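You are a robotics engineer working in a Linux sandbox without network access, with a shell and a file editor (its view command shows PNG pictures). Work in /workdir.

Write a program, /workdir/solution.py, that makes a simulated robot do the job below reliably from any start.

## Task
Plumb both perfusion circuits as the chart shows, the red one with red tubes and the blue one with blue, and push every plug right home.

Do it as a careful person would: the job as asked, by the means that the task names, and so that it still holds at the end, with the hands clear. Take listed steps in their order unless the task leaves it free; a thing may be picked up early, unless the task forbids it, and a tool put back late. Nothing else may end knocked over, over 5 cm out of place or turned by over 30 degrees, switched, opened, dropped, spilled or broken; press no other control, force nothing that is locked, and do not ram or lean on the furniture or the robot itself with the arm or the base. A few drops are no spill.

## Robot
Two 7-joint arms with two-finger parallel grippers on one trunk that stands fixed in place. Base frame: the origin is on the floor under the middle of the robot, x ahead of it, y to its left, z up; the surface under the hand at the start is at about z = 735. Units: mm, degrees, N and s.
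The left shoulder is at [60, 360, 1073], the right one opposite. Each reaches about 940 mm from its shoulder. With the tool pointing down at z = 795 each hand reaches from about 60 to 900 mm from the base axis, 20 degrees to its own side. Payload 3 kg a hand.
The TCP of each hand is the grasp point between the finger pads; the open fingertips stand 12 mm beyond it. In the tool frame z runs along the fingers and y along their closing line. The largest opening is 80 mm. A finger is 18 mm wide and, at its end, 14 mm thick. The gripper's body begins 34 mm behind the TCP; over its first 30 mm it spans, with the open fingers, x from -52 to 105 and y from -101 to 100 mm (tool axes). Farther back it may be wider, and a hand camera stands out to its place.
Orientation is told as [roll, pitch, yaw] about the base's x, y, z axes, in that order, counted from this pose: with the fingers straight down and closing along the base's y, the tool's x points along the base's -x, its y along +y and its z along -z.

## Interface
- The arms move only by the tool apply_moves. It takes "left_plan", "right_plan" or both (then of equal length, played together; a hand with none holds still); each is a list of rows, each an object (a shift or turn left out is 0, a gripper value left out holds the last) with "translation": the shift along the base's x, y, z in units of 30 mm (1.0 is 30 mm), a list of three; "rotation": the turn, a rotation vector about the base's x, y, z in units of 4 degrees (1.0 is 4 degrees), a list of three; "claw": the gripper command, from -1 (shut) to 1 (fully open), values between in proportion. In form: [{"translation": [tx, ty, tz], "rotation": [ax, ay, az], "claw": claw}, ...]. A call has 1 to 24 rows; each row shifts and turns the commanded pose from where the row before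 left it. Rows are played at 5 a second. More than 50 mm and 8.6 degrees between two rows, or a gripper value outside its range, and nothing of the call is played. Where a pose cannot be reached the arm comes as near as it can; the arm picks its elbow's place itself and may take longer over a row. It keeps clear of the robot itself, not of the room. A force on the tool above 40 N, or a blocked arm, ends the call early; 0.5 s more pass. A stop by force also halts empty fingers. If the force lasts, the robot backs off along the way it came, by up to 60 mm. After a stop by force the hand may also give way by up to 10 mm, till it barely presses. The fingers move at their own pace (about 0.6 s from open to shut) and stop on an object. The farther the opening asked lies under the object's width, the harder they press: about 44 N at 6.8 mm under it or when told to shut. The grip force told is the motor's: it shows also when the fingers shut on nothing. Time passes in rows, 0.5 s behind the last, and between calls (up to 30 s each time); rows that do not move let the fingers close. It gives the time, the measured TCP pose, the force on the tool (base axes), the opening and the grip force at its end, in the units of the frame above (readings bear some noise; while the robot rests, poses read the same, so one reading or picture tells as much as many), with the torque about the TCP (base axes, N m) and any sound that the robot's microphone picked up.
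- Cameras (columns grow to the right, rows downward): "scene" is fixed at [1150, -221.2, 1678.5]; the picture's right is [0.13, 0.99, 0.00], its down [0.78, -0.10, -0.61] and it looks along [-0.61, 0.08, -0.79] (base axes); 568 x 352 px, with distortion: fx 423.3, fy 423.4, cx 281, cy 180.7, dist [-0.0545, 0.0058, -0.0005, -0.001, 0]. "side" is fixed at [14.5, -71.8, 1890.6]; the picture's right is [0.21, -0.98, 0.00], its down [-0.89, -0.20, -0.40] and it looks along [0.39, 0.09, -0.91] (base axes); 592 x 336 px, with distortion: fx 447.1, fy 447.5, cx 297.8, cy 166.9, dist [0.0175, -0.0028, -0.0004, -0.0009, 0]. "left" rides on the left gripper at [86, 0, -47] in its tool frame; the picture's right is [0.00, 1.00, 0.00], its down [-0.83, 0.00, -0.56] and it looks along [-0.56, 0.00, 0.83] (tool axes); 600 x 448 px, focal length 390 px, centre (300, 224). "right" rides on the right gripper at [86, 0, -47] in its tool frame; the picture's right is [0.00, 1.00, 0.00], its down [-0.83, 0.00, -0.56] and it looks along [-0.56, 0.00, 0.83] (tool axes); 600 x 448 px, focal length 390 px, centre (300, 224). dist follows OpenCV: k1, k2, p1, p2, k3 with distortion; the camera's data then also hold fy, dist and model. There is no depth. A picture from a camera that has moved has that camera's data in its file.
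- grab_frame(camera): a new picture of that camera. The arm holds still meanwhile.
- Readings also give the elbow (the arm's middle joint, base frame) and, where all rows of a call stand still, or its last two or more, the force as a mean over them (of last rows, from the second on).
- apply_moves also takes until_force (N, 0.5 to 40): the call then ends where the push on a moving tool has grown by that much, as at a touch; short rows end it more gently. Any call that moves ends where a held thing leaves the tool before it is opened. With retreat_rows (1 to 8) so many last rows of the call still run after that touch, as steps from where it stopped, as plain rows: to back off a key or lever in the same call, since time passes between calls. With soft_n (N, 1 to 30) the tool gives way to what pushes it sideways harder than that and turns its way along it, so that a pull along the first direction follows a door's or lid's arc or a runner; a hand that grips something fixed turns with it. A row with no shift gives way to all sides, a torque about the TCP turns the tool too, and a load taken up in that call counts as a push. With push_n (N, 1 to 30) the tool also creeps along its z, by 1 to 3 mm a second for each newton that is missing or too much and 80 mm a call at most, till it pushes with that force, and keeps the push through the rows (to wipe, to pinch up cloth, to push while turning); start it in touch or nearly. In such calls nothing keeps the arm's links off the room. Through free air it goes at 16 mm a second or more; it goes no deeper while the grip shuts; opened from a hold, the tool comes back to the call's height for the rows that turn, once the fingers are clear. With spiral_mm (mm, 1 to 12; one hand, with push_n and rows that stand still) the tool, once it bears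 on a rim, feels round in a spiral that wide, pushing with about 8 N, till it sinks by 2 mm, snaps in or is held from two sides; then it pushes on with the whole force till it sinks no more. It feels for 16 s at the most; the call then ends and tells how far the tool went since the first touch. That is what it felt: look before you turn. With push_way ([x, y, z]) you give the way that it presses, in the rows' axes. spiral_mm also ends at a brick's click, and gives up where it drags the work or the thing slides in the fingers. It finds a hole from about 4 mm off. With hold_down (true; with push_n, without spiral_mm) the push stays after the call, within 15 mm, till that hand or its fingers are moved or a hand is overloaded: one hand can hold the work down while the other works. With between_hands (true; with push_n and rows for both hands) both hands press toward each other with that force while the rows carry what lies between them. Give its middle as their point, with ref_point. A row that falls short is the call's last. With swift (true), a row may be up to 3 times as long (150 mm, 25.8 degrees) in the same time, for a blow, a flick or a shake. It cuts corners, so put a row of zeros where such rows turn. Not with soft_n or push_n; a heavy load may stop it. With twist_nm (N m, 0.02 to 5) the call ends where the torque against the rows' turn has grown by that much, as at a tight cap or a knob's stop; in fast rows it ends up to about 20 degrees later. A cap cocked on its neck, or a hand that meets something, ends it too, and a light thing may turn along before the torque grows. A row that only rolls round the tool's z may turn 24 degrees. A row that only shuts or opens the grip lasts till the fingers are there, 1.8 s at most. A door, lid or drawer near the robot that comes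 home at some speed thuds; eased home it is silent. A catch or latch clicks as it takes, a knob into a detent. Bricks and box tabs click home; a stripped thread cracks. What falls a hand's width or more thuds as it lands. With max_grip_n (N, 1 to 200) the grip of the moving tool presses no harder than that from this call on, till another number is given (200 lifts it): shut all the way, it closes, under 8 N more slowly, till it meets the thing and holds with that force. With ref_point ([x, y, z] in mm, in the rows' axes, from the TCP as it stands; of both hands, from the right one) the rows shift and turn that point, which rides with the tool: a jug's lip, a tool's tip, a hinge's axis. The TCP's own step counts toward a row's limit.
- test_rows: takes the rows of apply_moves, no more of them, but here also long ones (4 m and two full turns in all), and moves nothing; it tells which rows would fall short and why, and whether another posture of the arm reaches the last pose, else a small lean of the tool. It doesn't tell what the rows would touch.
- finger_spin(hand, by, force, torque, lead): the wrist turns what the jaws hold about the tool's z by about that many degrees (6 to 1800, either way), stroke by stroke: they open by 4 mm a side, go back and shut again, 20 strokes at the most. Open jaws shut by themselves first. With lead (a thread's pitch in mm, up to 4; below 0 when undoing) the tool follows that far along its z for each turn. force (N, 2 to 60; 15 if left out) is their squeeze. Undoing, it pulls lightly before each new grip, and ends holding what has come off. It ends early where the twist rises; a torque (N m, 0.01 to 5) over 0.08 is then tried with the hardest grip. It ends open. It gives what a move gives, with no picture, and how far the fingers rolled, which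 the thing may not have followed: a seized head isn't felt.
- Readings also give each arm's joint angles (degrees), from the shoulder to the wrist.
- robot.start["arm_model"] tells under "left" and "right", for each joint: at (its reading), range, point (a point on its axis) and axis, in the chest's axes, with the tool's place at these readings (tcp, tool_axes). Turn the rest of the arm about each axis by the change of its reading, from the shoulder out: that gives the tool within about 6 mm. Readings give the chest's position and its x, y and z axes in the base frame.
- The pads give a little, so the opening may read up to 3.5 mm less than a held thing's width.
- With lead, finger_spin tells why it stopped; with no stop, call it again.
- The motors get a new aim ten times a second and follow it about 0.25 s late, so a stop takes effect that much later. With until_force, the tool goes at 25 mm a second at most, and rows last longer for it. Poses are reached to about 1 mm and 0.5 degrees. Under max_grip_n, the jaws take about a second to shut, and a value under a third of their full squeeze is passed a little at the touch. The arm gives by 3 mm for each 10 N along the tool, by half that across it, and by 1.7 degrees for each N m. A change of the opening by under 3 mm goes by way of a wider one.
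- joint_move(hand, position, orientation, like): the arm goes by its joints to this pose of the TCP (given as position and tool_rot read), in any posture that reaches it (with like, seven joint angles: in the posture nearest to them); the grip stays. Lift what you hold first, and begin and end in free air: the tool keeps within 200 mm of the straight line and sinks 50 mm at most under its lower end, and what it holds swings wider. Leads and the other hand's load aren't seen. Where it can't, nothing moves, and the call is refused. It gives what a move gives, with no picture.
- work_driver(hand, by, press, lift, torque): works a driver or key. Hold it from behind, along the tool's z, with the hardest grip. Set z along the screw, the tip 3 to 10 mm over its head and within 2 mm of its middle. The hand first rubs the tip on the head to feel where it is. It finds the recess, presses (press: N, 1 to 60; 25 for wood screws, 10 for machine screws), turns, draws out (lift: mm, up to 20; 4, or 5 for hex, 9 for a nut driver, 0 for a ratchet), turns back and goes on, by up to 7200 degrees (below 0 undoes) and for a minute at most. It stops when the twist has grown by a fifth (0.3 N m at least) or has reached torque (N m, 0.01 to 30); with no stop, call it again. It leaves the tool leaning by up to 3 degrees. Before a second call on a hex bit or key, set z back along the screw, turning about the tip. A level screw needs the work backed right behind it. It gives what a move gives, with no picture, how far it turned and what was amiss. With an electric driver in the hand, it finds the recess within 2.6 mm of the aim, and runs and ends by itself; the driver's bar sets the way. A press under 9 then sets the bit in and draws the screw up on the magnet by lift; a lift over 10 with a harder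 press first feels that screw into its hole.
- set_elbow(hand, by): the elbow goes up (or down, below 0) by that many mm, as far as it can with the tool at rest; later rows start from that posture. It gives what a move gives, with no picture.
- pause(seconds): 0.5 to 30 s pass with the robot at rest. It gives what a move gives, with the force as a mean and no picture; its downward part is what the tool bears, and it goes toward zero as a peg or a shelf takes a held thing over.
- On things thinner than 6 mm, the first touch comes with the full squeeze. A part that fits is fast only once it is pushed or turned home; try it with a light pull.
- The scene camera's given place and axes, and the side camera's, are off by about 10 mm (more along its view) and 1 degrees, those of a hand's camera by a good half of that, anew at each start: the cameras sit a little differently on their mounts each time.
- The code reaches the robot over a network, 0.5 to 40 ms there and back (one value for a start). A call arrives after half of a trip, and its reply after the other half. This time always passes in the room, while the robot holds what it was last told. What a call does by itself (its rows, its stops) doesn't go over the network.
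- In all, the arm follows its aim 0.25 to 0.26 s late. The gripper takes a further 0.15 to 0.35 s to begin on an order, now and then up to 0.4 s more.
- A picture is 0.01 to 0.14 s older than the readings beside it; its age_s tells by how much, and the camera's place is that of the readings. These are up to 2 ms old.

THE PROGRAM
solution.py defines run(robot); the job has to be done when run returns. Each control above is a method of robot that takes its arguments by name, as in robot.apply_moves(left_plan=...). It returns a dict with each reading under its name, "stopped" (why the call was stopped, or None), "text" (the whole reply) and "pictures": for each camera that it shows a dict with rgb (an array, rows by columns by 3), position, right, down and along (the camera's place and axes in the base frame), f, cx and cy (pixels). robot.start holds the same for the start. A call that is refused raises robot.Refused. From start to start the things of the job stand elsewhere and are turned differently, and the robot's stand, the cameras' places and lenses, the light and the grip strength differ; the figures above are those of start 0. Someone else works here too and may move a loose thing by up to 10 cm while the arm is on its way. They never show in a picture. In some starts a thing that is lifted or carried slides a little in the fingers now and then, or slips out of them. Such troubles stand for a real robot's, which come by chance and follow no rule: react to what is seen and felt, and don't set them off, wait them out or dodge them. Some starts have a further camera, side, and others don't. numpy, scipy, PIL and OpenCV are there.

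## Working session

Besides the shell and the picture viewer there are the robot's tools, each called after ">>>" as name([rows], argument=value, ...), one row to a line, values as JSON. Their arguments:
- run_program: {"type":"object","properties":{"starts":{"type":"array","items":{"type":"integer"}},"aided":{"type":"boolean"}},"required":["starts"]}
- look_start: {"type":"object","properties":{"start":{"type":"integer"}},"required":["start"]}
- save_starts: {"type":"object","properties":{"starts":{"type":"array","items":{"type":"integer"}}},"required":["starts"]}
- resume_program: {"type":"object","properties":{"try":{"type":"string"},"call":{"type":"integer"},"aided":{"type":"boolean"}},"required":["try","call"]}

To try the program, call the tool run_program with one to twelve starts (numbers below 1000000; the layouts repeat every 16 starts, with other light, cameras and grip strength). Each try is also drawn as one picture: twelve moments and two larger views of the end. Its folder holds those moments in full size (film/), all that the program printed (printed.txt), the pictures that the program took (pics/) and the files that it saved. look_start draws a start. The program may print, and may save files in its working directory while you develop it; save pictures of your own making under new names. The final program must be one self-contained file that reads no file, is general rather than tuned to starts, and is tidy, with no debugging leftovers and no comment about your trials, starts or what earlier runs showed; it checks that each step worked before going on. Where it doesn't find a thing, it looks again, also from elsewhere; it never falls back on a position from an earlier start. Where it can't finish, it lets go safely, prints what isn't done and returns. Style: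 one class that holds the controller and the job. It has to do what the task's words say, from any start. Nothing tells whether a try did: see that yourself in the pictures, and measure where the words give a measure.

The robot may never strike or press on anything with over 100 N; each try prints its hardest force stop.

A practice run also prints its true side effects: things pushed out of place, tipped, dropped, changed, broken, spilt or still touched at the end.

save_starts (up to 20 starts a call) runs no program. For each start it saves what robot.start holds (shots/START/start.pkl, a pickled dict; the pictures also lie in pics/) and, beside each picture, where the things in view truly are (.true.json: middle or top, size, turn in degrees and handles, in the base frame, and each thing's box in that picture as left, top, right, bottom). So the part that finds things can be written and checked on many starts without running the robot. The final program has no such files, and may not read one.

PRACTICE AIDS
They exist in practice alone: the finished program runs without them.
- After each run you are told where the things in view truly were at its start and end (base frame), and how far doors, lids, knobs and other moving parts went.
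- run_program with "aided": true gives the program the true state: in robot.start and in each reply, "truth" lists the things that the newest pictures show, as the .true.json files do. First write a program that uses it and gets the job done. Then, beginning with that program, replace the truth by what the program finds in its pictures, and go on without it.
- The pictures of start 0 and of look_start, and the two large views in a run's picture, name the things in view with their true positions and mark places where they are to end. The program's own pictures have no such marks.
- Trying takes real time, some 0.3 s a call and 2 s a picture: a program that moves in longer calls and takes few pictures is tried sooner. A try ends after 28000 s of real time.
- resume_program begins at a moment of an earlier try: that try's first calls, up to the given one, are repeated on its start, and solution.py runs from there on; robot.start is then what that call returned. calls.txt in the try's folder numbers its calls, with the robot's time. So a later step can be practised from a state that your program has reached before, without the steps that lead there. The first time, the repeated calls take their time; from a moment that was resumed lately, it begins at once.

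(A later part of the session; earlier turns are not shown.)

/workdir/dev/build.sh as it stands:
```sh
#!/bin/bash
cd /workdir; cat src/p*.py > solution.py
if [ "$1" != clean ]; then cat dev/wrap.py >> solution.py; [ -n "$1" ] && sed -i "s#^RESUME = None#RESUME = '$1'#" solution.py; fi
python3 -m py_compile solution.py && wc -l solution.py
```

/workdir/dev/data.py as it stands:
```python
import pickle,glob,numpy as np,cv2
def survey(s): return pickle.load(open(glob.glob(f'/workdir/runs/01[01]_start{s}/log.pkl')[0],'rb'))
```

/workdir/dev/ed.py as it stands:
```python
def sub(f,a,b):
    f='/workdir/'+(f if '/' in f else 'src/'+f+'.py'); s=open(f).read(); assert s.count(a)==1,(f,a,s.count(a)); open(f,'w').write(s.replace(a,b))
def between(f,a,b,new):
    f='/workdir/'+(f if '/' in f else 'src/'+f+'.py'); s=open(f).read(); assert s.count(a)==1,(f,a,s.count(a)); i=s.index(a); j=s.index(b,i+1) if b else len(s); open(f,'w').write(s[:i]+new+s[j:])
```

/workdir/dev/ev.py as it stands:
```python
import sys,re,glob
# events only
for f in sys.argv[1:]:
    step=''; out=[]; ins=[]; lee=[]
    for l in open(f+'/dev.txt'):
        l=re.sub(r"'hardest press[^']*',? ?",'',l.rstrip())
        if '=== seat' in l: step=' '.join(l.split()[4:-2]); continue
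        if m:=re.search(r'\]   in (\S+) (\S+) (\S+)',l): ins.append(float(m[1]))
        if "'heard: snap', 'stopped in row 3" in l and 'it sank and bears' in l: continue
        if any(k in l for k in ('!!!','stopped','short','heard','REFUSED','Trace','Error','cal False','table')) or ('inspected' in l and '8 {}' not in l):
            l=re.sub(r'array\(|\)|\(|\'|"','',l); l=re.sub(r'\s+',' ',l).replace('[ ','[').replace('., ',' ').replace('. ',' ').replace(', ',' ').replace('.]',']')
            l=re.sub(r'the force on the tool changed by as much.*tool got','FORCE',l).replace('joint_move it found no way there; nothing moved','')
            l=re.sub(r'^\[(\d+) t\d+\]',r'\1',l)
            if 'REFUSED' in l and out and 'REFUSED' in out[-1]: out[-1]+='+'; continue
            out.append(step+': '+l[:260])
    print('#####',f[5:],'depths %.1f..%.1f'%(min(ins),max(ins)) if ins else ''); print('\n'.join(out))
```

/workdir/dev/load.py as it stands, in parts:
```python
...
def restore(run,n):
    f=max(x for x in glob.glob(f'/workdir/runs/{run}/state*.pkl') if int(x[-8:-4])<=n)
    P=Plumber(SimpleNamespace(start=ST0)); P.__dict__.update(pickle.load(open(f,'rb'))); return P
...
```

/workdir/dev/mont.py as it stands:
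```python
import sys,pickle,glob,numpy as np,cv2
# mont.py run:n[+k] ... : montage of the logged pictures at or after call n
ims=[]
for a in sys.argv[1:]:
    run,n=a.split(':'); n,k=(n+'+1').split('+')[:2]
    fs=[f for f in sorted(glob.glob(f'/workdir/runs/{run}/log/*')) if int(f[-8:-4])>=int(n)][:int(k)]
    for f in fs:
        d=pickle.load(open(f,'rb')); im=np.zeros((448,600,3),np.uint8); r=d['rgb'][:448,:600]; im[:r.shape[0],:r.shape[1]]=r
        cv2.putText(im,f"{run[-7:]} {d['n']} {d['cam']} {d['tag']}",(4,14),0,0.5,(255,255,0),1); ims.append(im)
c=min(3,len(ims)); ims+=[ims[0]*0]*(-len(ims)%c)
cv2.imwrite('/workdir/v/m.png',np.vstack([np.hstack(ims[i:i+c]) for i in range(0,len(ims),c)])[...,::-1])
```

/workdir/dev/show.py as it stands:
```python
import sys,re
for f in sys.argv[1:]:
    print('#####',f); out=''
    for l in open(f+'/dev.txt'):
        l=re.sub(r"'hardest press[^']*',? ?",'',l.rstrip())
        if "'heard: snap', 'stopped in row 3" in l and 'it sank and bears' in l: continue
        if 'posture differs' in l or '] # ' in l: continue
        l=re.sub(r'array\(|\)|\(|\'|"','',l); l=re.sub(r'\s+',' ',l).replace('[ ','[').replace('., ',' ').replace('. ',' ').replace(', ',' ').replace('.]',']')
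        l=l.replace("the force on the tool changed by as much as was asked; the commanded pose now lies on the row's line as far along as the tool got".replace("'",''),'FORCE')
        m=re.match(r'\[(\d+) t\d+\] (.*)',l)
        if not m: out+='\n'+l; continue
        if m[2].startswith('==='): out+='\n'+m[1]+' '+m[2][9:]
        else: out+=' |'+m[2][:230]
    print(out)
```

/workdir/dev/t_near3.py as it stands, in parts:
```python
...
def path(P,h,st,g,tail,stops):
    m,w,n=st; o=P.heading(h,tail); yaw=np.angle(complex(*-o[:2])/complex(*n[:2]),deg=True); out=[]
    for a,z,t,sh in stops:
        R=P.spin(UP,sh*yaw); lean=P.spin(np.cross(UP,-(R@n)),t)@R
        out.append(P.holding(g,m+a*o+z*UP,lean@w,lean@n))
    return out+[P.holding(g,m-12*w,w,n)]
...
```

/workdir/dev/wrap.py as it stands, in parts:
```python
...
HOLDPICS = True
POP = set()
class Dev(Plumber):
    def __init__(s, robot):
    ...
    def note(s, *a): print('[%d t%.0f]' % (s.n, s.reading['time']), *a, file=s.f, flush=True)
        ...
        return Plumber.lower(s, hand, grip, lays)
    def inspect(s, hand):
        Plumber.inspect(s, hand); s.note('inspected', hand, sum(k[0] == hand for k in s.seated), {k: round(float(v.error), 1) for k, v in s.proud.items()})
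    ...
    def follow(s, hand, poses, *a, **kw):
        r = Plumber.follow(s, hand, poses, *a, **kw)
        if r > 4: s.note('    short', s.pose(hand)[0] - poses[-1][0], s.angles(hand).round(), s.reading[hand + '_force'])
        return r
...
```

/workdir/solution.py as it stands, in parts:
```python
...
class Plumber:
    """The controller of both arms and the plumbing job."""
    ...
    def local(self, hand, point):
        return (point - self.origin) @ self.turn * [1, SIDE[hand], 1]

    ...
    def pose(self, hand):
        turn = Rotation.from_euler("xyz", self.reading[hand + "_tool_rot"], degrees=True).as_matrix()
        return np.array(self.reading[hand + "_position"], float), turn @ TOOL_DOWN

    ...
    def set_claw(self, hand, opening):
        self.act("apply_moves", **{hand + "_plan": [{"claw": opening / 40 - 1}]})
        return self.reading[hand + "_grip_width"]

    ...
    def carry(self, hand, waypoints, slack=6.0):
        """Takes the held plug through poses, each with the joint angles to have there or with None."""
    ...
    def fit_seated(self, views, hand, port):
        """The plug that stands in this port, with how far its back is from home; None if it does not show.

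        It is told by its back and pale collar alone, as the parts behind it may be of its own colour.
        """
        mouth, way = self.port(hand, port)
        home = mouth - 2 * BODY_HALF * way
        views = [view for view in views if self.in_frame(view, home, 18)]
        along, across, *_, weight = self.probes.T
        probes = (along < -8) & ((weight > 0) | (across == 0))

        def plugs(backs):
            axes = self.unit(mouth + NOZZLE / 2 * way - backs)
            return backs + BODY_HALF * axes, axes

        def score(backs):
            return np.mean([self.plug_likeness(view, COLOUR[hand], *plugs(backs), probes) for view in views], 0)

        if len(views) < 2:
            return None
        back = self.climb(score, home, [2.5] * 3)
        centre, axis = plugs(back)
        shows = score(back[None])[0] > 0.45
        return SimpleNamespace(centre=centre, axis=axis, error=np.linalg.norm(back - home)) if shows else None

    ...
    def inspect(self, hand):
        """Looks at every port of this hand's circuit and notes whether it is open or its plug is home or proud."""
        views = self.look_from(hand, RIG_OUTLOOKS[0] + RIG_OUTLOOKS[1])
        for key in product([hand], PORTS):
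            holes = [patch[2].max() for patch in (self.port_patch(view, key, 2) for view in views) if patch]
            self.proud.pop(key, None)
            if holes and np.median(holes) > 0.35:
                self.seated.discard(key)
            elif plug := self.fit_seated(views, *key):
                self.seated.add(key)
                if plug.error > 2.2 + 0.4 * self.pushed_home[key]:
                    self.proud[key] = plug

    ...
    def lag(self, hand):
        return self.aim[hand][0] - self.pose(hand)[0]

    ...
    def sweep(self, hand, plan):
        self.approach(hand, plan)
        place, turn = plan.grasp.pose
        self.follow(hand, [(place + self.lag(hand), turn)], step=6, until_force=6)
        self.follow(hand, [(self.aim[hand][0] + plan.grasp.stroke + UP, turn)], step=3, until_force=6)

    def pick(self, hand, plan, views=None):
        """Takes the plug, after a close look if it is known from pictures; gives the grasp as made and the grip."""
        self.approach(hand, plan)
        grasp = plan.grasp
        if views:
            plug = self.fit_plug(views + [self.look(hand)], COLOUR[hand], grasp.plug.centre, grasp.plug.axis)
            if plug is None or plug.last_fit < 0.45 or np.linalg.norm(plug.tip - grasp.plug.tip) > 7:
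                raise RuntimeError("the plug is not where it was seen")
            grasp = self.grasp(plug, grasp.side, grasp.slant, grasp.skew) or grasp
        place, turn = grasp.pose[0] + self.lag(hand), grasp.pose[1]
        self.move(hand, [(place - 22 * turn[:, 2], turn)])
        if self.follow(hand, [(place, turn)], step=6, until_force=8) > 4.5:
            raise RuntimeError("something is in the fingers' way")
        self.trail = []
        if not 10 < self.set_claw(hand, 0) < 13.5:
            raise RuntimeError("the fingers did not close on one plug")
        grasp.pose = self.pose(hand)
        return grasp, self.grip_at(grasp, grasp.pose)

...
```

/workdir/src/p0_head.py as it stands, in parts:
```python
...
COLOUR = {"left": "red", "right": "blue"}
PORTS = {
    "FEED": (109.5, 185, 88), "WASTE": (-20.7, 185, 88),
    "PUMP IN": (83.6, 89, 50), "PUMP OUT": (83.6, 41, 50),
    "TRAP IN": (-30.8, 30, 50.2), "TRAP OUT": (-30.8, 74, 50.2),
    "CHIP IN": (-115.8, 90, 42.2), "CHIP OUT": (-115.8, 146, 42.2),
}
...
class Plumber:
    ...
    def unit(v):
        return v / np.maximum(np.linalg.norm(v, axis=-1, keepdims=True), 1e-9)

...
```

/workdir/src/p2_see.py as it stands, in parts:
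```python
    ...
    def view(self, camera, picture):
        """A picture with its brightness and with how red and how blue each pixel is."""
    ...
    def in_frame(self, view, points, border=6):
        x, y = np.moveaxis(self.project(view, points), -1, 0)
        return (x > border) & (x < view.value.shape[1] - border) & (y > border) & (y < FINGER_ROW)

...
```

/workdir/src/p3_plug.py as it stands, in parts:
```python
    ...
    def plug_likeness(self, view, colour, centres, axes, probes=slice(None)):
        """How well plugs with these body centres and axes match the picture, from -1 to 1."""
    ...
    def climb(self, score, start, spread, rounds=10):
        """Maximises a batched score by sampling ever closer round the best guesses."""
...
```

>>> run_program(starts=[85,86,87,88,91,93,94,95,100])

```text
start 85: the program ran to its end; ended at 1140 s after 616 calls; force stops 0; side effects: none; picture: runs/025_start85/film.png
truly, at the start (base frame, mm): red tube middle [501.0, 175.0, 739.0]; red plug middle [370.0, 188.0, 741.0], turned -96.0 degrees; red plug middle [631.0, 161.0, 741.0], turned -96.0 degrees; red tube middle [577.0, 266.0, 740.0]; red plug middle [469.0, 192.0, 741.0], turned -56.0 degrees; red plug middle [686.0, 339.0, 741.0], turned -56.0 degrees; red tube middle [616.0, 258.0, 739.0]; red plug middle [491.0, 299.0, 741.0], turned -108.0 degrees; red plug middle [742.0, 223.0, 741.0], turned -103.0 degrees; red tube middle [515.0, 362.0, 739.0]; red plug middle [397.0, 305.0, 741.0], turned -64.0 degrees; red plug middle [632.0, 420.0, 741.0], turned -64.0 degrees; blue tube middle [560.0, -415.0, 739.0]; blue plug middle [434.0, -381.0, 741.0], turned -105.0 degrees; blue plug middle [687.0, -449.0, 741.0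], turned -105.0 degrees; blue tube middle [608.0, -455.0, 739.0]
truly, at the end (base frame, mm): red tube middle [587.0, 36.0, 835.0]; red plug middle [635.0, 85.0, 830.0], turned -153.0 degrees; red plug middle [603.0, -11.0, 785.0], turned -90.0 degrees; red tube middle [525.0, -73.0, 793.0]; red plug middle [603.0, -59.0, 785.0], turned 90.0 degrees; red plug middle [495.0, -70.0, 792.0], turned 90.0 degrees; red tube middle [458.0, 57.0, 873.0]; red plug middle [410.0, 46.0, 784.0], turned -59.0 degrees; red plug middle [505.0, 85.0, 830.0], turned -9.0 degrees; red tube middle [465.0, -39.0, 839.0]; red plug middle [410.0, -10.0, 784.0], turned -43.0 degrees; red plug middle [495.0, -26.0, 792.0], turned 59.0 degrees; blue tube middle [467.0, -160.0, 838.0]; blue plug middle [410.0, -190.0, 784.0], turned -151.0 degrees; blue plug middle [495.0, -174.0, 792.0], turned 103.0 degrees; blue tube middle [459.0, -258.0, 873.0]
Both circuits are plumbed and every plug is home.
seated 16 calls 616

start 86: the program ran to its end; ended at 1178 s after 639 calls; force stops 0; side effects: none; picture: runs/025_start86/film.png
truly, at the start (base frame, mm): red tube middle [429.0, 121.0, 739.0]; red plug middle [298.0, 125.0, 741.0], turned -92.0 degrees; red plug middle [560.0, 117.0, 741.0], turned -92.0 degrees; red tube middle [452.0, 170.0, 739.0]; red plug middle [321.0, 165.0, 741.0], turned -88.0 degrees; red plug middle [583.0, 176.0, 741.0], turned -88.0 degrees; red tube middle [552.0, 227.0, 739.0]; red plug middle [422.0, 244.0, 741.0], turned -98.0 degrees; red plug middle [682.0, 209.0, 741.0], turned -98.0 degrees; red tube middle [508.0, 300.0, 739.0]; red plug middle [391.0, 359.0, 741.0], turned -117.0 degrees; red plug middle [625.0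, 241.0, 741.0], turned -117.0 degrees; blue tube middle [461.0, -402.0, 739.0]; blue plug middle [330.0, -407.0, 741.0], turned -88.0 degrees; blue plug middle [592.0, -397.0, 741.0], turned -88.0 degrees; blue tube middle [521.0, -475.0, 739.0]
truly, at the end (base frame, mm): red tube middle [473.0, -123.0, 829.0]; red plug middle [445.0, -120.0, 792.0], turned -91.0 degrees; red plug middle [553.0, -109.0, 785.0], turned -90.0 degrees; red tube middle [536.0, -13.0, 835.0]; red plug middle [585.0, 35.0, 830.0], turned -154.0 degrees; red plug middle [553.0, -61.0, 785.0], turned -90.0 degrees; red tube middle [417.0, -88.0, 837.0]; red plug middle [360.0, -60.0, 784.0], turned -32.0 degrees; red plug middle [445.0, -76.0, 792.0], turned 86.0 degrees; red tube middle [408.0, 8.0, 873.0]; red plug middle [455.0, 35.0, 830.0], turned 177.0 degrees; red plug middle [360.0, -4.0, 784.0], turned 125.0 degrees; blue tube middle [534.0, -288.0, 836.0]; blue plug middle [553.0, -239.0, 785.0], turned 90.0 degrees; blue plug middle [585.0, -335.0, 830.0], turned 175.0 degrees; blue tube middle [421.0, -213.0, 829.0]
Both circuits are plumbed and every plug is home.
seated 16 calls 632

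start 87: the program ran to its end; ended at 1148 s after 623 calls; force stops 0; side effects: none; picture: runs/025_start87/film.png
truly, at the start (base frame, mm): red tube middle [625.0, 202.0, 739.0]; red plug middle [494.0, 195.0, 741.0], turned -87.0 degrees; red plug middle [755.0, 209.0, 741.0], turned -87.0 degrees; red tube middle [580.0, 258.0, 739.0]; red plug middle [449.0, 251.0, 741.0], turned -88.0 degrees; red plug middle [711.0, 266.0, 741.0], turned -88.0 degrees; red tube middle [502.0, 255.0, 741.0]; red plug middle [374.0, 275.0, 741.0], turned -92.0 degrees; red plug middle [617.0, 198.0, 745.0], turned -127.0 degrees; red tube middle [500.0, 355.0, 739.0]; red plug middle [377.0, 401.0, 741.0], turned -111.0 degrees; red plug middle [623.0, 309.0, 741.0], turned -111.0 degrees; blue tube middle [627.0, -366.0, 739.0]; blue plug middle [497.0, -382.0, 741.0], turned -83.0 degrees; blue plug middle [757.0, -349.0, 741.0], turned -83.0 degrees; blue tube middle [596.0, -447.0, 739.0]
truly, at the end (base frame, mm): red tube middle [458.0, 58.0, 873.0]; red plug middle [410.0, 46.0, 784.0], turned -57.0 degrees; red plug middle [505.0, 85.0, 830.0], turned -3.0 degrees; red tube middle [524.0, -74.0, 794.0]; red plug middle [603.0, -59.0, 785.0], turned 90.0 degrees; red plug middle [495.0, -70.0, 792.0], turned 90.0 degrees; red tube middle [586.0, 37.0, 835.0]; red plug middle [635.0, 85.0, 830.0], turned -149.0 degrees; red plug middle [603.0, -11.0, 785.0], turned -90.0 degrees; red tube middle [467.0, -39.0, 837.0]; red plug middle [495.0, -26.0, 792.0], turned -90.0 degrees; red plug middle [410.0, -10.0, 784.0], turned 137.0 degrees; blue tube middle [458.0, -257.0, 874.0]; blue plug middle [410.0, -246.0, 785.0], turned -113.0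 degrees; blue plug middle [505.0, -285.0, 830.0], turned 172.0 degrees; blue tube middle [466.0, -160.0, 837.0]
Both circuits are plumbed and every plug is home.
seated 16 calls 621

start 88: the program ran to its end; ended at 1187 s after 644 calls; force stops 0; side effects: none; picture: runs/025_start88/film.png
truly, at the start (base frame, mm): red tube middle [603.0, 268.0, 739.0]; red plug middle [478.0, 307.0, 741.0], turned -108.0 degrees; red plug middle [728.0, 229.0, 741.0], turned -107.0 degrees; red tube middle [538.0, 241.0, 739.0]; red plug middle [409.0, 262.0, 741.0], turned -105.0 degrees; red plug middle [668.0, 233.0, 741.0], turned -93.0 degrees; red tube middle [582.0, 306.0, 739.0]; red plug middle [456.0, 271.0, 741.0], turned -74.0 degrees; red plug middle [710.0, 336.0, 741.0], turned -79.0 degrees; red tube middle [537.0, 352.0, 739.0]; red plug middle [407.0, 335.0, 741.0], turned -83.0 degrees; red plug middle [667.0, 369.0, 741.0], turned -83.0 degrees; blue tube middle [668.0, -332.0, 739.0]; blue plug middle [540.0, -304.0, 741.0], turned -102.0 degrees; blue plug middle [796.0, -359.0, 741.0], turned -102.0 degrees; blue tube middle [543.0, -365.0, 739.0]
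truly, at the end (base frame, mm): red tube middle [508.0, 107.0, 873.0]; red plug middle [460.0, 96.0, 784.0], turned -57.0 degrees; red plug middle [555.0, 135.0, 830.0], turned 4.0 degrees; red tube middle [574.0, -27.0, 792.0]; red plug middle [653.0, -9.0, 785.0], turned 91.0 degrees; red plug middle [545.0, -20.0, 792.0], turned 91.0 degrees; red tube middle [517.0, 12.0, 837.0]; red plug middle [460.0, 40.0, 784.0], turned -29.0 degrees; red plug middle [545.0, 24.0, 792.0], turned 86.0 degrees; red tube middle [635.0, 85.0, 838.0]; red plug middle [653.0, 39.0, 785.0], turned 90.0 degrees; red plug middle [685.0, 135.0, 830.0], turned 6.0 degrees; blue tube middle [518.0, -111.0, 837.0]; blue plug middle [460.0, -140.0, 784.0], turned -148.0 degrees; blue plug middle [545.0, -124.0, 792.0], turned 92.0 degrees; blue tube middle [634.0, -186.0, 836.0]
Both circuits are plumbed and every plug is home.
seated 16 calls 642

start 91: the program ran to its end; ended at 1333 s after 709 calls; force stops 1, the hardest at 40 N; side effects: none; picture: runs/025_start91/film.png
truly, at the start (base frame, mm): red tube middle [427.0, 130.0, 739.0]; red plug middle [296.0, 131.0, 741.0], turned -90.0 degrees; red plug middle [558.0, 132.0, 742.0], turned -88.0 degrees; red tube middle [508.0, 131.0, 739.0]; red plug middle [380.0, 162.0, 741.0], turned -104.0 degrees; red plug middle [635.0, 101.0, 741.0], turned -103.0 degrees; red tube middle [505.0, 203.0, 739.0]; red plug middle [374.0, 201.0, 741.0], turned -89.0 degrees; red plug middle [636.0, 205.0, 741.0], turned -89.0 degrees; red tube middle [463.0, 311.0, 739.0]; red plug middle [340.0, 356.0, 741.0], turned -110.0 degrees; red plug middle [586.0, 266.0, 741.0], turned -110.0 degrees; blue tube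 middle [495.0, -418.0, 739.0]; blue plug middle [364.0, -418.0, 741.0], turned -90.0 degrees; blue plug middle [626.0, -418.0, 741.0], turned -90.0 degrees; blue tube middle [516.0, -468.0, 739.0]
truly, at the end (base frame, mm): red tube middle [536.0, -14.0, 834.0]; red plug middle [553.0, -61.0, 785.0], turned 90.0 degrees; red plug middle [585.0, 35.0, 830.0], turned 26.0 degrees; red tube middle [476.0, -119.0, 835.0]; red plug middle [553.0, -109.0, 785.0], turned 90.0 degrees; red plug middle [445.0, -120.0, 792.0], turned 91.0 degrees; red tube middle [416.0, -88.0, 837.0]; red plug middle [360.0, -60.0, 784.0], turned -45.0 degrees; red plug middle [445.0, -76.0, 792.0], turned 85.0 degrees; red tube middle [408.0, 8.0, 873.0]; red plug middle [360.0, -4.0, 784.0], turned -57.0 degrees; red plug middle [455.0, 35.0, 830.0], turned -4.0 degrees; blue tube middle [422.0, -214.0, 829.0]; blue plug middle [360.0, -240.0, 784.0], turned -150.0 degrees; blue plug middle [445.0, -224.0, 792.0], turned 32.0 degrees; blue tube middle [534.0, -286.0, 837.0]
blue CHIP OUT: there is no free way to bring the tube down
Both circuits are plumbed and every plug is home.
seated 16 calls 692

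start 93: the program ran to its end; ended at 1148 s after 610 calls; force stops 0; side effects: none; picture: runs/025_start93/film.png
truly, at the start (base frame, mm): red tube middle [594.0, 212.0, 739.0]; red plug middle [463.0, 219.0, 741.0], turned -93.0 degrees; red plug middle [725.0, 204.0, 741.0], turned -93.0 degrees; red tube middle [660.0, 262.0, 739.0]; red plug middle [529.0, 276.0, 741.0], turned -96.0 degrees; red plug middle [790.0, 247.0, 741.0], turned -96.0 degrees; red tube middle [628.0, 356.0, 739.0]; red plug middle [497.0, 345.0, 741.0], turned -84.0 degrees; red plug middle [758.0, 369.0, 741.0], turned -83.0 degrees; red tube middle [566.0, 342.0, 741.0]; red plug middle [441.0, 304.0, 741.0], turned -73.0 degrees; red plug middle [691.0, 381.0, 742.0], turned -72.0 degrees; blue tube middle [559.0, -315.0, 739.0]; blue plug middle [429.0, -331.0, 741.0], turned -83.0 degrees; blue plug middle [689.0, -299.0, 741.0], turned -83.0 degrees; blue tube middle [619.0, -404.0, 739.0]
truly, at the end (base frame, mm): red tube middle [575.0, -21.0, 804.0]; red plug middle [653.0, -9.0, 785.0], turned 90.0 degrees; red plug middle [545.0, -20.0, 792.0], turned 90.0 degrees; red tube middle [507.0, 107.0, 873.0]; red plug middle [460.0, 96.0, 784.0], turned -58.0 degrees; red plug middle [555.0, 135.0, 830.0], turned 3.0 degrees; red tube middle [516.0, 12.0, 837.0]; red plug middle [460.0, 40.0, 784.0], turned -31.0 degrees; red plug middle [545.0, 24.0, 792.0], turned 86.0 degrees; red tube middle [635.0, 86.0, 837.0]; red plug middle [653.0, 39.0, 785.0], turned 90.0 degrees; red plug middle [685.0, 135.0, 830.0], turned 6.0 degrees; blue tube middle [576.0, -66.0, 795.0]; blue plug middle [653.0, -91.0, 785.0], turned 90.0 degrees; blue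 plug middle [545.0, -80.0, 792.0], turned 92.0 degrees; blue tube middle [514.0, -108.0, 837.0]
Both circuits are plumbed and every plug is home.
seated 16 calls 608

start 94: the program ran to its end; ended at 1216 s after 657 calls; force stops 0; side effects: none; picture: runs/025_start94/film.png
truly, at the start (base frame, mm): red tube middle [584.0, 248.0, 739.0]; red plug middle [455.0, 225.0, 741.0], turned -80.0 degrees; red plug middle [713.0, 270.0, 741.0], turned -80.0 degrees; red tube middle [638.0, 237.0, 740.0]; red plug middle [508.0, 255.0, 741.0], turned -98.0 degrees; red plug middle [768.0, 219.0, 741.0], turned -98.0 degrees; red tube middle [559.0, 345.0, 739.0]; red plug middle [430.0, 318.0, 741.0], turned -78.0 degrees; red plug middle [687.0, 373.0, 741.0], turned -78.0 degrees; red tube middle [496.0, 271.0, 743.0]; red plug middle [378.0, 328.0, 741.0], turned -114.0 degrees; red plug middle [611.0, 209.0, 742.0], turned -120.0 degrees; blue tube middle [503.0, -329.0, 739.0]; blue plug middle [372.0, -332.0, 741.0], turned -89.0 degrees; blue plug middle [634.0, -327.0, 741.0], turned -89.0 degrees; blue tube middle [586.0, -390.0, 741.0]
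truly, at the end (base frame, mm): red tube middle [466.0, 11.0, 836.0]; red plug middle [410.0, 40.0, 784.0], turned -48.0 degrees; red plug middle [495.0, 24.0, 792.0], turned 88.0 degrees; red tube middle [461.0, 103.0, 872.0]; red plug middle [505.0, 135.0, 830.0], turned 170.0 degrees; red plug middle [410.0, 96.0, 784.0], turned 123.0 degrees; red tube middle [524.0, -29.0, 793.0]; red plug middle [603.0, -9.0, 785.0], turned 91.0 degrees; red plug middle [495.0, -20.0, 792.0], turned 90.0 degrees; red tube middle [584.0, 87.0, 835.0]; red plug middle [603.0, 39.0, 785.0], turned 89.0 degrees; red plug middle [635.0, 135.0, 830.0], turned 7.0 degrees; blue tube middle [584.0, -186.0, 837.0]; blue plug middle [603.0, -139.0, 785.0], turned 90.0 degrees; blue plug middle [635.0, -235.0, 830.0], turned 177.0 degrees; blue tube middle [460.0, -206.0, 873.0]
Both circuits are plumbed and every plug is home.
seated 16 calls 655

start 95: the program ran to its end; ended at 1183 s after 640 calls; force stops 0; side effects: none; picture: runs/025_start95/film.png
truly, at the start (base frame, mm): red tube middle [520.0, 132.0, 741.0]; red plug middle [398.0, 83.0, 741.0], turned -69.0 degrees; red plug middle [641.0, 183.0, 744.0], turned -66.0 degrees; red tube middle [559.0, 127.0, 739.0]; red plug middle [446.0, 192.0, 741.0], turned -124.0 degrees; red plug middle [680.0, 79.0, 741.0], turned -108.0 degrees; red tube middle [580.0, 216.0, 739.0]; red plug middle [450.0, 210.0, 741.0], turned -88.0 degrees; red plug middle [711.0, 223.0, 741.0], turned -87.0 degrees; red tube middle [486.0, 297.0, 739.0]; red plug middle [357.0, 275.0, 741.0], turned -80.0 degrees; red plug middle [615.0, 320.0, 741.0], turned -80.0 degrees; blue tube middle [562.0, -412.0, 739.0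]; blue plug middle [431.0, -407.0, 741.0], turned -92.0 degrees; blue plug middle [693.0, -417.0, 741.0], turned -92.0 degrees; blue tube middle [584.0, -468.0, 739.0]
truly, at the end (base frame, mm): red tube middle [587.0, -14.0, 836.0]; red plug middle [635.0, 35.0, 830.0], turned -152.0 degrees; red plug middle [603.0, -61.0, 785.0], turned -90.0 degrees; red tube middle [466.0, -88.0, 838.0]; red plug middle [410.0, -60.0, 784.0], turned -33.0 degrees; red plug middle [495.0, -76.0, 792.0], turned 79.0 degrees; red tube middle [458.0, 8.0, 873.0]; red plug middle [410.0, -4.0, 784.0], turned -56.0 degrees; red plug middle [505.0, 35.0, 830.0], turned 0.0 degrees; red tube middle [524.0, -124.0, 796.0]; red plug middle [603.0, -109.0, 785.0], turned 91.0 degrees; red plug middle [495.0, -120.0, 792.0], turned 90.0 degrees; blue tube middle [469.0, -211.0, 836.0]; blue plug middle [495.0, -224.0, 792.0], turned -71.0 degrees; blue plug middle [411.0, -240.0, 784.0], turned 31.0 degrees; blue tube middle [522.0, -174.0, 794.0]
Both circuits are plumbed and every plug is home.
seated 16 calls 640

start 100: the program ran to its end; ended at 1207 s after 664 calls; force stops 0; side effects: none; picture: runs/025_start100/film.png
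truly, at the start (base frame, mm): red tube middle [645.0, 203.0, 739.0]; red plug middle [519.0, 241.0, 741.0], turned -107.0 degrees; red plug middle [770.0, 165.0, 741.0], turned -107.0 degrees; red tube middle [518.0, 185.0, 741.0]; red plug middle [388.0, 198.0, 741.0], turned -94.0 degrees; red plug middle [646.0, 160.0, 752.0], turned -104.0 degrees; red tube middle [668.0, 255.0, 739.0]; red plug middle [540.0, 281.0, 741.0], turned -101.0 degrees; red plug middle [796.0, 229.0, 741.0], turned -101.0 degrees; red tube middle [532.0, 365.0, 739.0]; red plug middle [402.0, 346.0, 741.0], turned -82.0 degrees; red plug middle [661.0, 384.0, 741.0], turned -82.0 degrees; blue tube middle [565.0, -318.0, 739.0]; blue plug middle [434.0, -304.0, 741.0], turned -96.0 degrees; blue plug middle [695.0, -332.0, 741.0], turned -96.0 degrees; blue tube middle [555.0, -359.0, 739.0]
truly, at the end (base frame, mm): red tube middle [509.0, 104.0, 872.0]; red plug middle [555.0, 135.0, 830.0], turned 175.0 degrees; red plug middle [460.0, 96.0, 784.0], turned 123.0 degrees; red tube middle [574.0, -22.0, 806.0]; red plug middle [653.0, -9.0, 785.0], turned 90.0 degrees; red plug middle [545.0, -20.0, 792.0], turned 91.0 degrees; red tube middle [518.0, 9.0, 834.0]; red plug middle [545.0, 24.0, 792.0], turned -112.0 degrees; red plug middle [460.0, 40.0, 784.0], turned 135.0 degrees; red tube middle [635.0, 85.0, 837.0]; red plug middle [653.0, 39.0, 785.0], turned 90.0 degrees; red plug middle [685.0, 135.0, 830.0], turned 7.0 degrees; blue tube middle [578.0, -64.0, 797.0]; blue plug middle [653.0, -91.0, 785.0], turned 90.0 degrees; blue plug middle [545.0, -80.0, 792.0], turned 94.0 degrees; blue tube middle [635.0, -186.0, 837.0]
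Both circuits are plumbed and every plug is home.
seated 16 calls 664
```

```bash
cd /workdir; python3 dev/ev.py runs/025_* | cut -c1-210; for f in runs/025_*; do echo $f $(grep "# seat" $f/dev.txt | awk '{print $NF}' | sort -n | tail -2) $(grep -c "seat . .*None" $f/dev.txt); done
```

```text
##### 025_start100 depths 6.7..10.1
l CHIP IN #1: 326 !!! table
l CHIP IN #2: 355 !!! table
##### 025_start85 depths 6.8..10.1

##### 025_start86 depths 6.9..9.1
r TRAP OUT #1: 419 REFUSED  [51 -50 -63 158 -37 63 82] [54 -81 -72 165 -86 74 -127]++++++
##### 025_start87 depths 7.4..9.1
l PUMP IN #1: 45 REFUSED  [-129 40 124 160 120 40 20] [-70 5 86 128 49 54 -58]+
l FEED #1: 72 apply_moves [stopped in row 5 left hand: FORCE]
r PUMP IN #1: 105 apply_moves [stopped in row 5 right hand: FORCE]
r CHIP OUT #1: 551 apply_moves [the right tool went since the first touch: [-0.9 4.0 -4.1] stopped in row 3 right hand: it sank and bears again or is held from two sides; the commanded pose is now the measured 
##### 025_start88 depths 7.2..10.3
l PUMP IN #1: 25 REFUSED  [14 3 10 139 -41 26 -101] [-20 -52 1 153 1 78 -19]+
r CHIP OUT #1: 535 !!! table
##### 025_start91 depths 5.7..10.1
r FEED #1: 128 REFUSED  [-50 20 104 130 -57 108 -36] [-100 84 115 167 -66 95 -22]+++
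r PUMP OUT #1: 225 apply_moves [stopped in row 5 right hand: the force on the tool passed its limit at 40 N the readings are from after the stop; the commanded pose is now the measured one]
l CHIP IN #1: 348 REFUSED  [-46 -71 106 121 35 66 98] [-42 -80 109 118 28 60 97]+
r CHIP IN #1: 408 !!! table
r TRAP OUT #1: 455 REFUSED  [51 -50 -63 158 -37 63 83] [55 -86 -73 166 -87 78 -127]++++++
r CHIP OUT #1: 575 !!! setback there is no free way to bring the tube down w 11.4
r CHIP OUT #2: 603 REFUSED  [-34 -20 41 153 -84 50 -102] [-57 -53 51 153 -144 -27 -174]+++
##### 025_start93 depths 7.7..9.8
l PUMP IN #1: 43 short [-4.4 0 -0.5] [7 54 -25 60 35 148 12] [0.3 -0.1 -0.4]
r CHIP IN #1: 385 apply_moves [stopped in row 5 right hand: FORCE]
l CHIP OUT #1: 461 REFUSED  [30 60 -64 42 51 135 -1] [-11 9 1 91 43 101 38]+
##### 025_start94 depths 5.4..9.1
l CHIP IN #1: 317 plan 16 0s !!! sweep [-63 259 14] 116 lean0 lee23
r CHIP IN #1: 416 joint_move [heard: thud]
l CHIP OUT #1: 483 !!! table
r CHIP OUT #1: 585 REFUSED  [-40 -78 115 157 70 30 54] [-37 -81 122 157 74 21 51]+
##### 025_start95 depths 6.7..10.4
r CHIP IN #1: 397 !!! table
runs/025_start100 1.6 2.0 0
runs/025_start85 0.9 1.2 0
runs/025_start86 1.1 1.4 0
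runs/025_start87 1.5 1.6 1
runs/025_start88 1.0 1.2 0
runs/025_start91 1.3 1.4 0
runs/025_start93 1.1 1.1 0
runs/025_start94 1.3 1.5 0
runs/025_start95 1.1 1.6 0
```

```bash
cd /workdir; grep "seat . .*None" runs/025_start87/dev.txt; python3 dev/show.py runs/025_start87 | grep "r CHIP OUT" | cut -c1-700;  python3 dev/show.py runs/025_start91 | grep "r CHIP OUT" | cut -c1-600; python3 dev/mont.py 025_start87:535+2 025_start87:608+7
```

```text
[605 t1118] # seat l TRAP IN None
519 r CHIP OUT #1 cpu 198 |plugs 3 1 |plan 6 0s [-43 279 6] sl45 sk-15 c8 p0 lee38 |plan 7 0s lay-22 95 45 1 lee10 |picked 0.96 w 11.7 |plan 7 0s lay-22 95 45 1 lee8 |apply_moves [the right tool went since the first touch: [-0.9 4.0 -4.1] stopped in row 3 right hand: it sank and bears again or is held from two sides; the commanded pose is now the measured one] |in 9.1 2.8 1.3 w 11.5
556 r CHIP OUT #1 cpu 244 |plugs 3 3 |plan 54 1s [-40 343 6] sl55 sk0 c2 p25 lee22 |plan 7 0s lay-38 118 0 0 lee2 |picked 0.98 w 11.9 |plan 7 0s None |plan 7 0s None |plan 7 0s None |!!! setback there is no free way to bring the tube down w 11.4
583 r CHIP OUT #2 cpu 253 |plugs 3 3 |plan 42 0s [-40 343 6] sl45 sk0 c3 p0 lee44 |plan 7 1s lay-38 118 0 0 lee5 |picked 0.97 w 11.8 |plan 7 1s lay-38 118 0 0 lee2 |REFUSED joint_move it found no way there; nothing moved [-34 -20 41 153 -84 50 -102] [-57 -53 51 153 -144 -27 -174] |REFUSED joint_move it found no way there; nothing moved [-34 -20 41 153 -84 50 -102] [-50 -49 49 158 -135 -0 -146] |REFUSED joint_move it found no way there; nothing moved [-34 -20 41 153 -84 50 -102] [-47 -39 37 153 -127 1 -169] |REFUSED joint_move it found no way there; nothing moved [-61 -43 88 163 -120 -2 -169] [
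```

View /workdir/v/m.png

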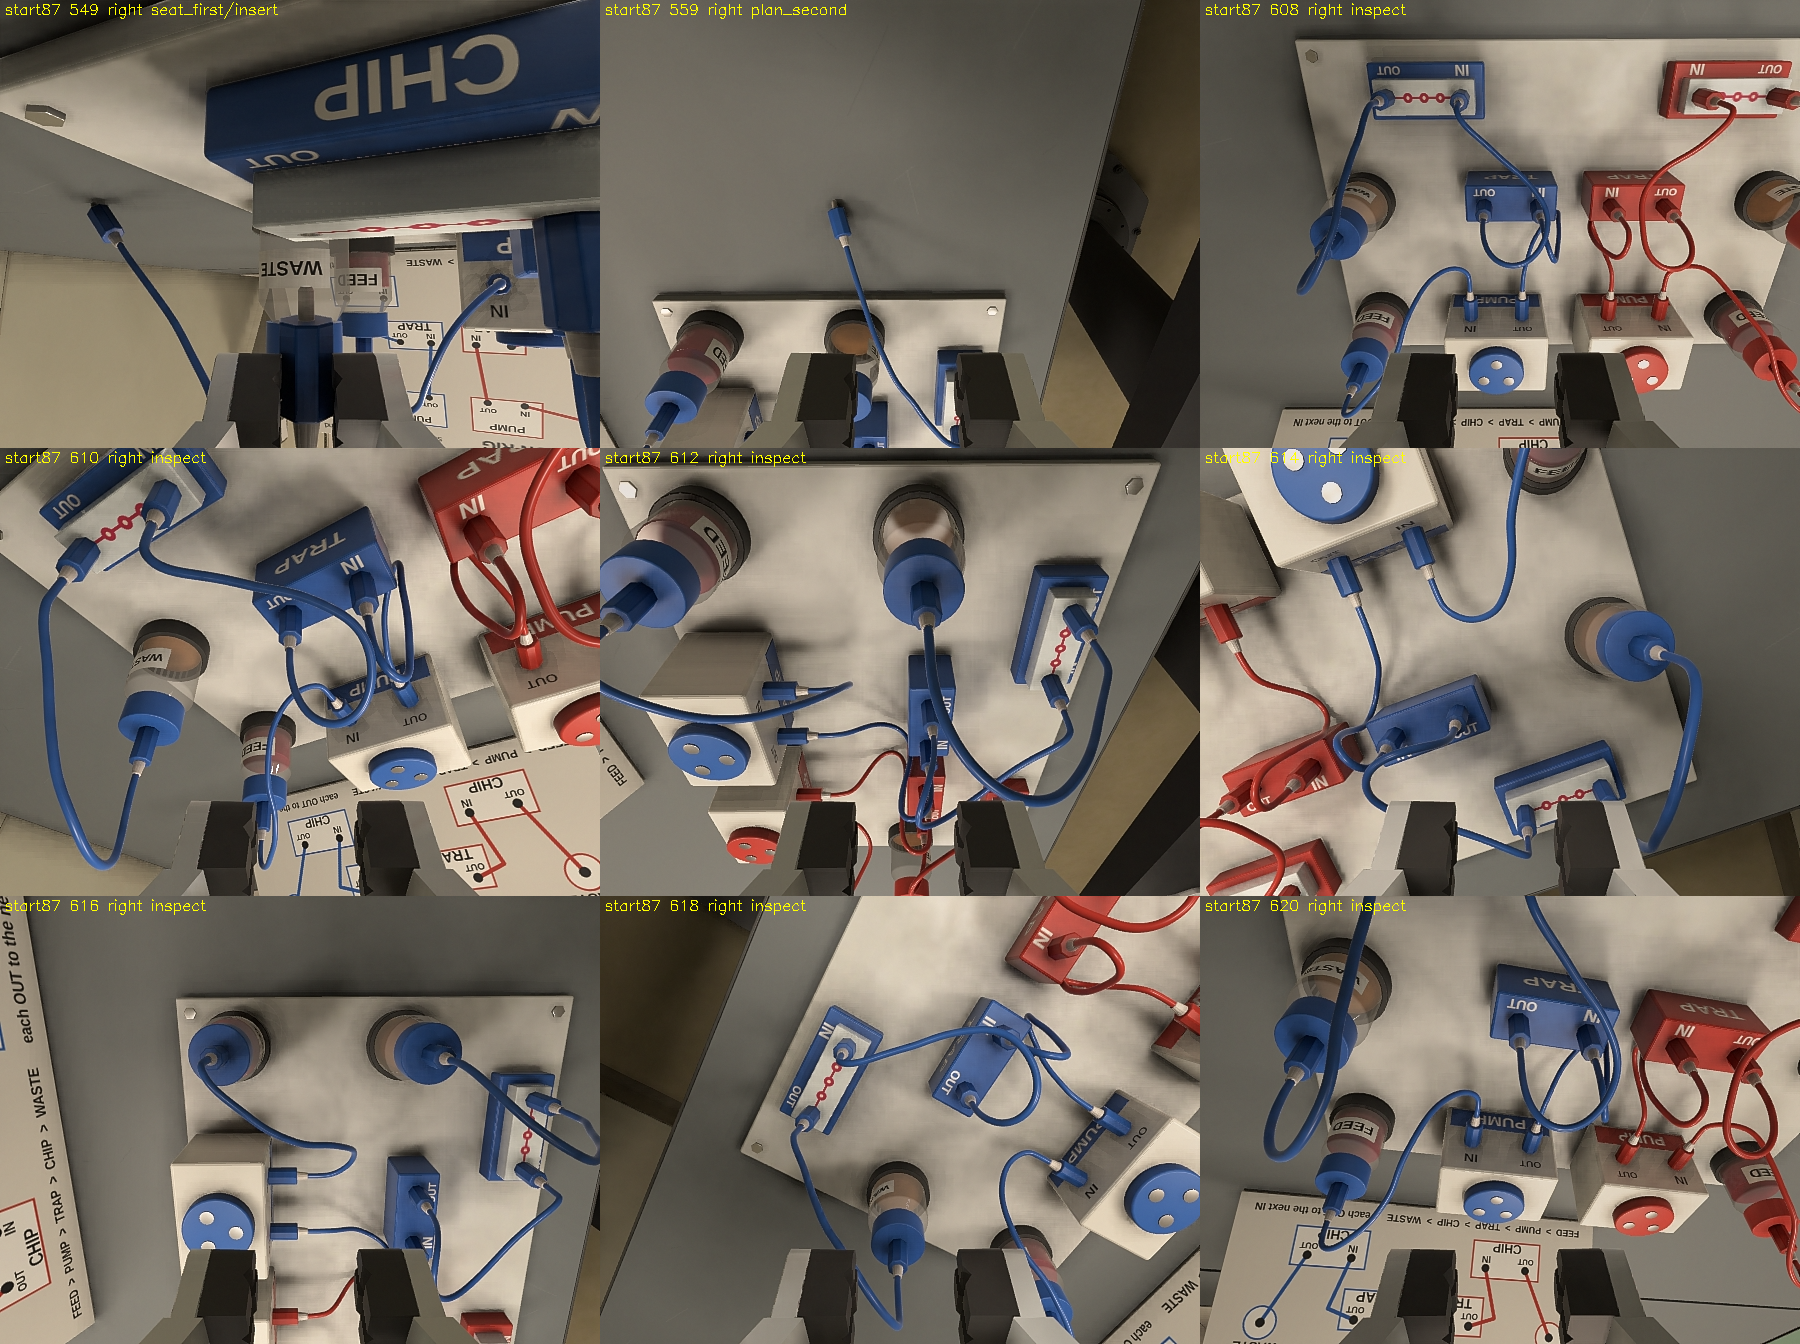

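```bash
cd /workdir/dev; cat > t_insp3.py <<'E'
exec(open('/workdir/dev/load.py').read())
import os,re
def fit(P,views,hand,port,mode):
    mouth,way=P.port(hand,port); home=mouth-22*way; views=[v for v in views if P.in_frame(v,home,18)]
    along, across, *_, weight = P.probes.T; probes = (along < -8) & ((weight > 0) | (across == 0))
    def score(b):
        a=P.unit(mouth+4*way-b); f=np.sort([P.plug_likeness(v,COLOUR[hand],b+11*a,a,probes) for v in views],0)
        return f.mean(0) if mode==0 else f[-4:].mean(0) if mode==1 else (np.maximum(f,0.33)).mean(0)
    b=P.climb(score,home,[2.5]*3); return np.linalg.norm(b-home),score(b[None])[0]
R={0:[],1:[],2:[]}
for run in sorted(os.path.basename(f) for f in glob.glob('/workdir/runs/02[2-5]_*')):
    P=restore(run,9999); fs=sorted(glob.glob(f'/workdir/runs/{run}/log/*'))
    D=[d for d in (pickle.load(open(f,'rb')) for f in (fs if '024' in run else fs[-14:])) if d['tag']=='inspect']
    for i in range(0,len(D),7):
        V=[P.view(d['cam'],d) for d in D[i:i+7]]; h=D[i]['cam']
        if len({v.camera for v in V})>1: continue
        for port in PORTS:
            if (h,port) in D[i]['seated']:
                for m in R: R[m].append((*np.round(fit(P,V,h,port,m),2).tolist(),run[2]+run[-2:],h[0],port))
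for m in R:
    print(m,len(R[m]),'err',[r for r in sorted(R[m]) if 1.9<r[0]<4]); print('  n>4',sum(r[0]>=4 for r in R[m]),'low',sorted(R[m],key=lambda r:r[1])[:4])
E
python3 t_insp3.py
```

```text
0 493 err [(1.93, 0.54, '278', 'l', 'TRAP IN'), (1.96, 0.78, '421', 'l', 'PUMP OUT'), (2.04, 0.77, '500', 'l', 'PUMP OUT'), (2.17, 0.91, '264', 'l', 'FEED'), (2.41, 0.82, '381', 'l', 'WASTE'), (2.79, 0.82, '421', 'l', 'CHIP IN'), (3.32, 0.71, '384', 'l', 'TRAP IN'), (3.47, 0.84, '421', 'r', 'CHIP IN')]
  n>4 11 low [(0.99, 0.44, '587', 'l', 'TRAP IN'), (1.61, 0.49, '421', 'r', 'TRAP IN'), (0.14, 0.49, '421', 'r', 'TRAP IN'), (1.15, 0.5, '421', 'r', 'TRAP IN')]
1 493 err [(1.94, 0.66, '278', 'r', 'PUMP OUT'), (2.08, 0.82, '265', 'r', 'PUMP OUT'), (2.17, 0.91, '264', 'l', 'FEED'), (2.23, 0.77, '272', 'r', 'PUMP OUT'), (2.29, 0.86, '277', 'r', 'PUMP IN'), (2.43, 0.9, '381', 'l', 'WASTE'), (2.5, 0.8, '586', 'r', 'TRAP OUT'), (2.61, 0.7, '384', 'r', 'PUMP OUT'), (2.66, 0.82, '593', 'r', 'PUMP OUT'), (2.8, 0.86, '586', 'l', 'PUMP IN'), (2.83, 0.86, '421', 'l', 'CHIP IN'), (3.14, 0.78, '381', 'r', 'PUMP OUT'), (3.3, 0.83, '587', 'l', 'PUMP OUT'), (3.34, 0.75, '500', 'r', 'PUMP IN'), (3.37, 0.84, '382', 'r', 'PUMP OUT'), (3.46, 0.9, '384', 'l', 'TRAP IN'), (3.58, 0.81, '381', 'r', 'PUMP IN'), (3.58, 0.86, '421', 'r', 'CHIP IN'), (3.61, 0.87, '586', 'l', 'PUMP OUT'), (3.97, 0.74, '380', 'r', 'PUMP IN')]
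  n>4 15 low [(0.42, 0.65, '586', 'r', 'CHIP IN'), (1.94, 0.66, '278', 'r', 'PUMP OUT'), (0.75, 0.69, '381', 'r', 'CHIP IN'), (1.13, 0.7, '380', 'r', 'TRAP IN')]
2 493 err [(1.96, 0.78, '421', 'l', 'PUMP OUT'), (2.05, 0.77, '500', 'l', 'PUMP OUT'), (2.17, 0.91, '264', 'l', 'FEED'), (2.41, 0.82, '381', 'l', 'WASTE'), (2.79, 0.82, '421', 'l', 'CHIP IN'), (3.27, 0.71, '384', 'l', 'TRAP IN'), (3.47, 0.84, '421', 'r', 'CHIP IN')]
  n>4 11 low [(1.78, 0.54, '587', 'l', 'TRAP IN'), (1.61, 0.56, '278', 'r', 'PUMP OUT'), (1.11, 0.57, '380', 'r', 'TRAP IN'), (1.9, 0.59, '278', 'l', 'TRAP IN')]
```

```bash
cd /workdir/dev; cat > e1.py <<'E'
from ed import *
sub('p3_plug','score(back[None])[0] > 0.45','score(back[None])[0] > 0.38')
sub('p5_job','plug.error > 2.2 + 0.4 *','plug.error > 2.5 + 0.3 *')
sub('p5_job','if self.follow(hand, [(place, turn)], step=6, until_force=8) > 4.5:','if self.follow(hand, [(place, turn)], step=2.5, until_force=8) > 4.5:')
sub('p5_job','self.follow(hand, [(place + self.lag(hand), turn)], step=6, until_force=6)','self.follow(hand, [(place + self.lag(hand), turn)], step=3, until_force=6)')
sub('dev/wrap.py','POP = set()','POP = set()\nDROP = {}')
sub('dev/wrap.py',"    def inspect(s, hand):","""    def carry(s, hand, waypoints, slack=6.0):
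        key = (*s.extra['step'][:2], slack > 10)
        if key in DROP:
            k = max(int(DROP.pop(key) * len(waypoints)), 1); Plumber.carry(s, hand, waypoints[:k], slack); waypoints = waypoints[k:]
            s.note('!!! dropped on purpose at', s.local(hand, s.pose(hand)[0]).round()); s.set_claw(hand, 30); s.follow(hand, [s.aim[hand]]); s.set_claw(hand, 0)
        return Plumber.carry(s, hand, waypoints, slack)
    def inspect(s, hand):""")
E
python3 e1.py; cd ..; dev/build.sh; sed -i "s/^DROP = {}/DROP = {('left', 'PUMP IN', False): .4, ('right', 'FEED', False): .6, ('right', 'PUMP OUT', False): .7, ('left', 'TRAP IN', False): .6, ('left', 'CHIP IN', True): .8, ('right', 'TRAP OUT', False): .7, ('right', 'CHIP OUT', False): .6, ('left', 'WASTE', False): .6}/" solution.py; grep -n "^DROP" solution.py | cut -c1-60
```

```text
1381 solution.py
1282:DROP = {('left', 'PUMP IN', False): .4, ('right', 'FEED
```

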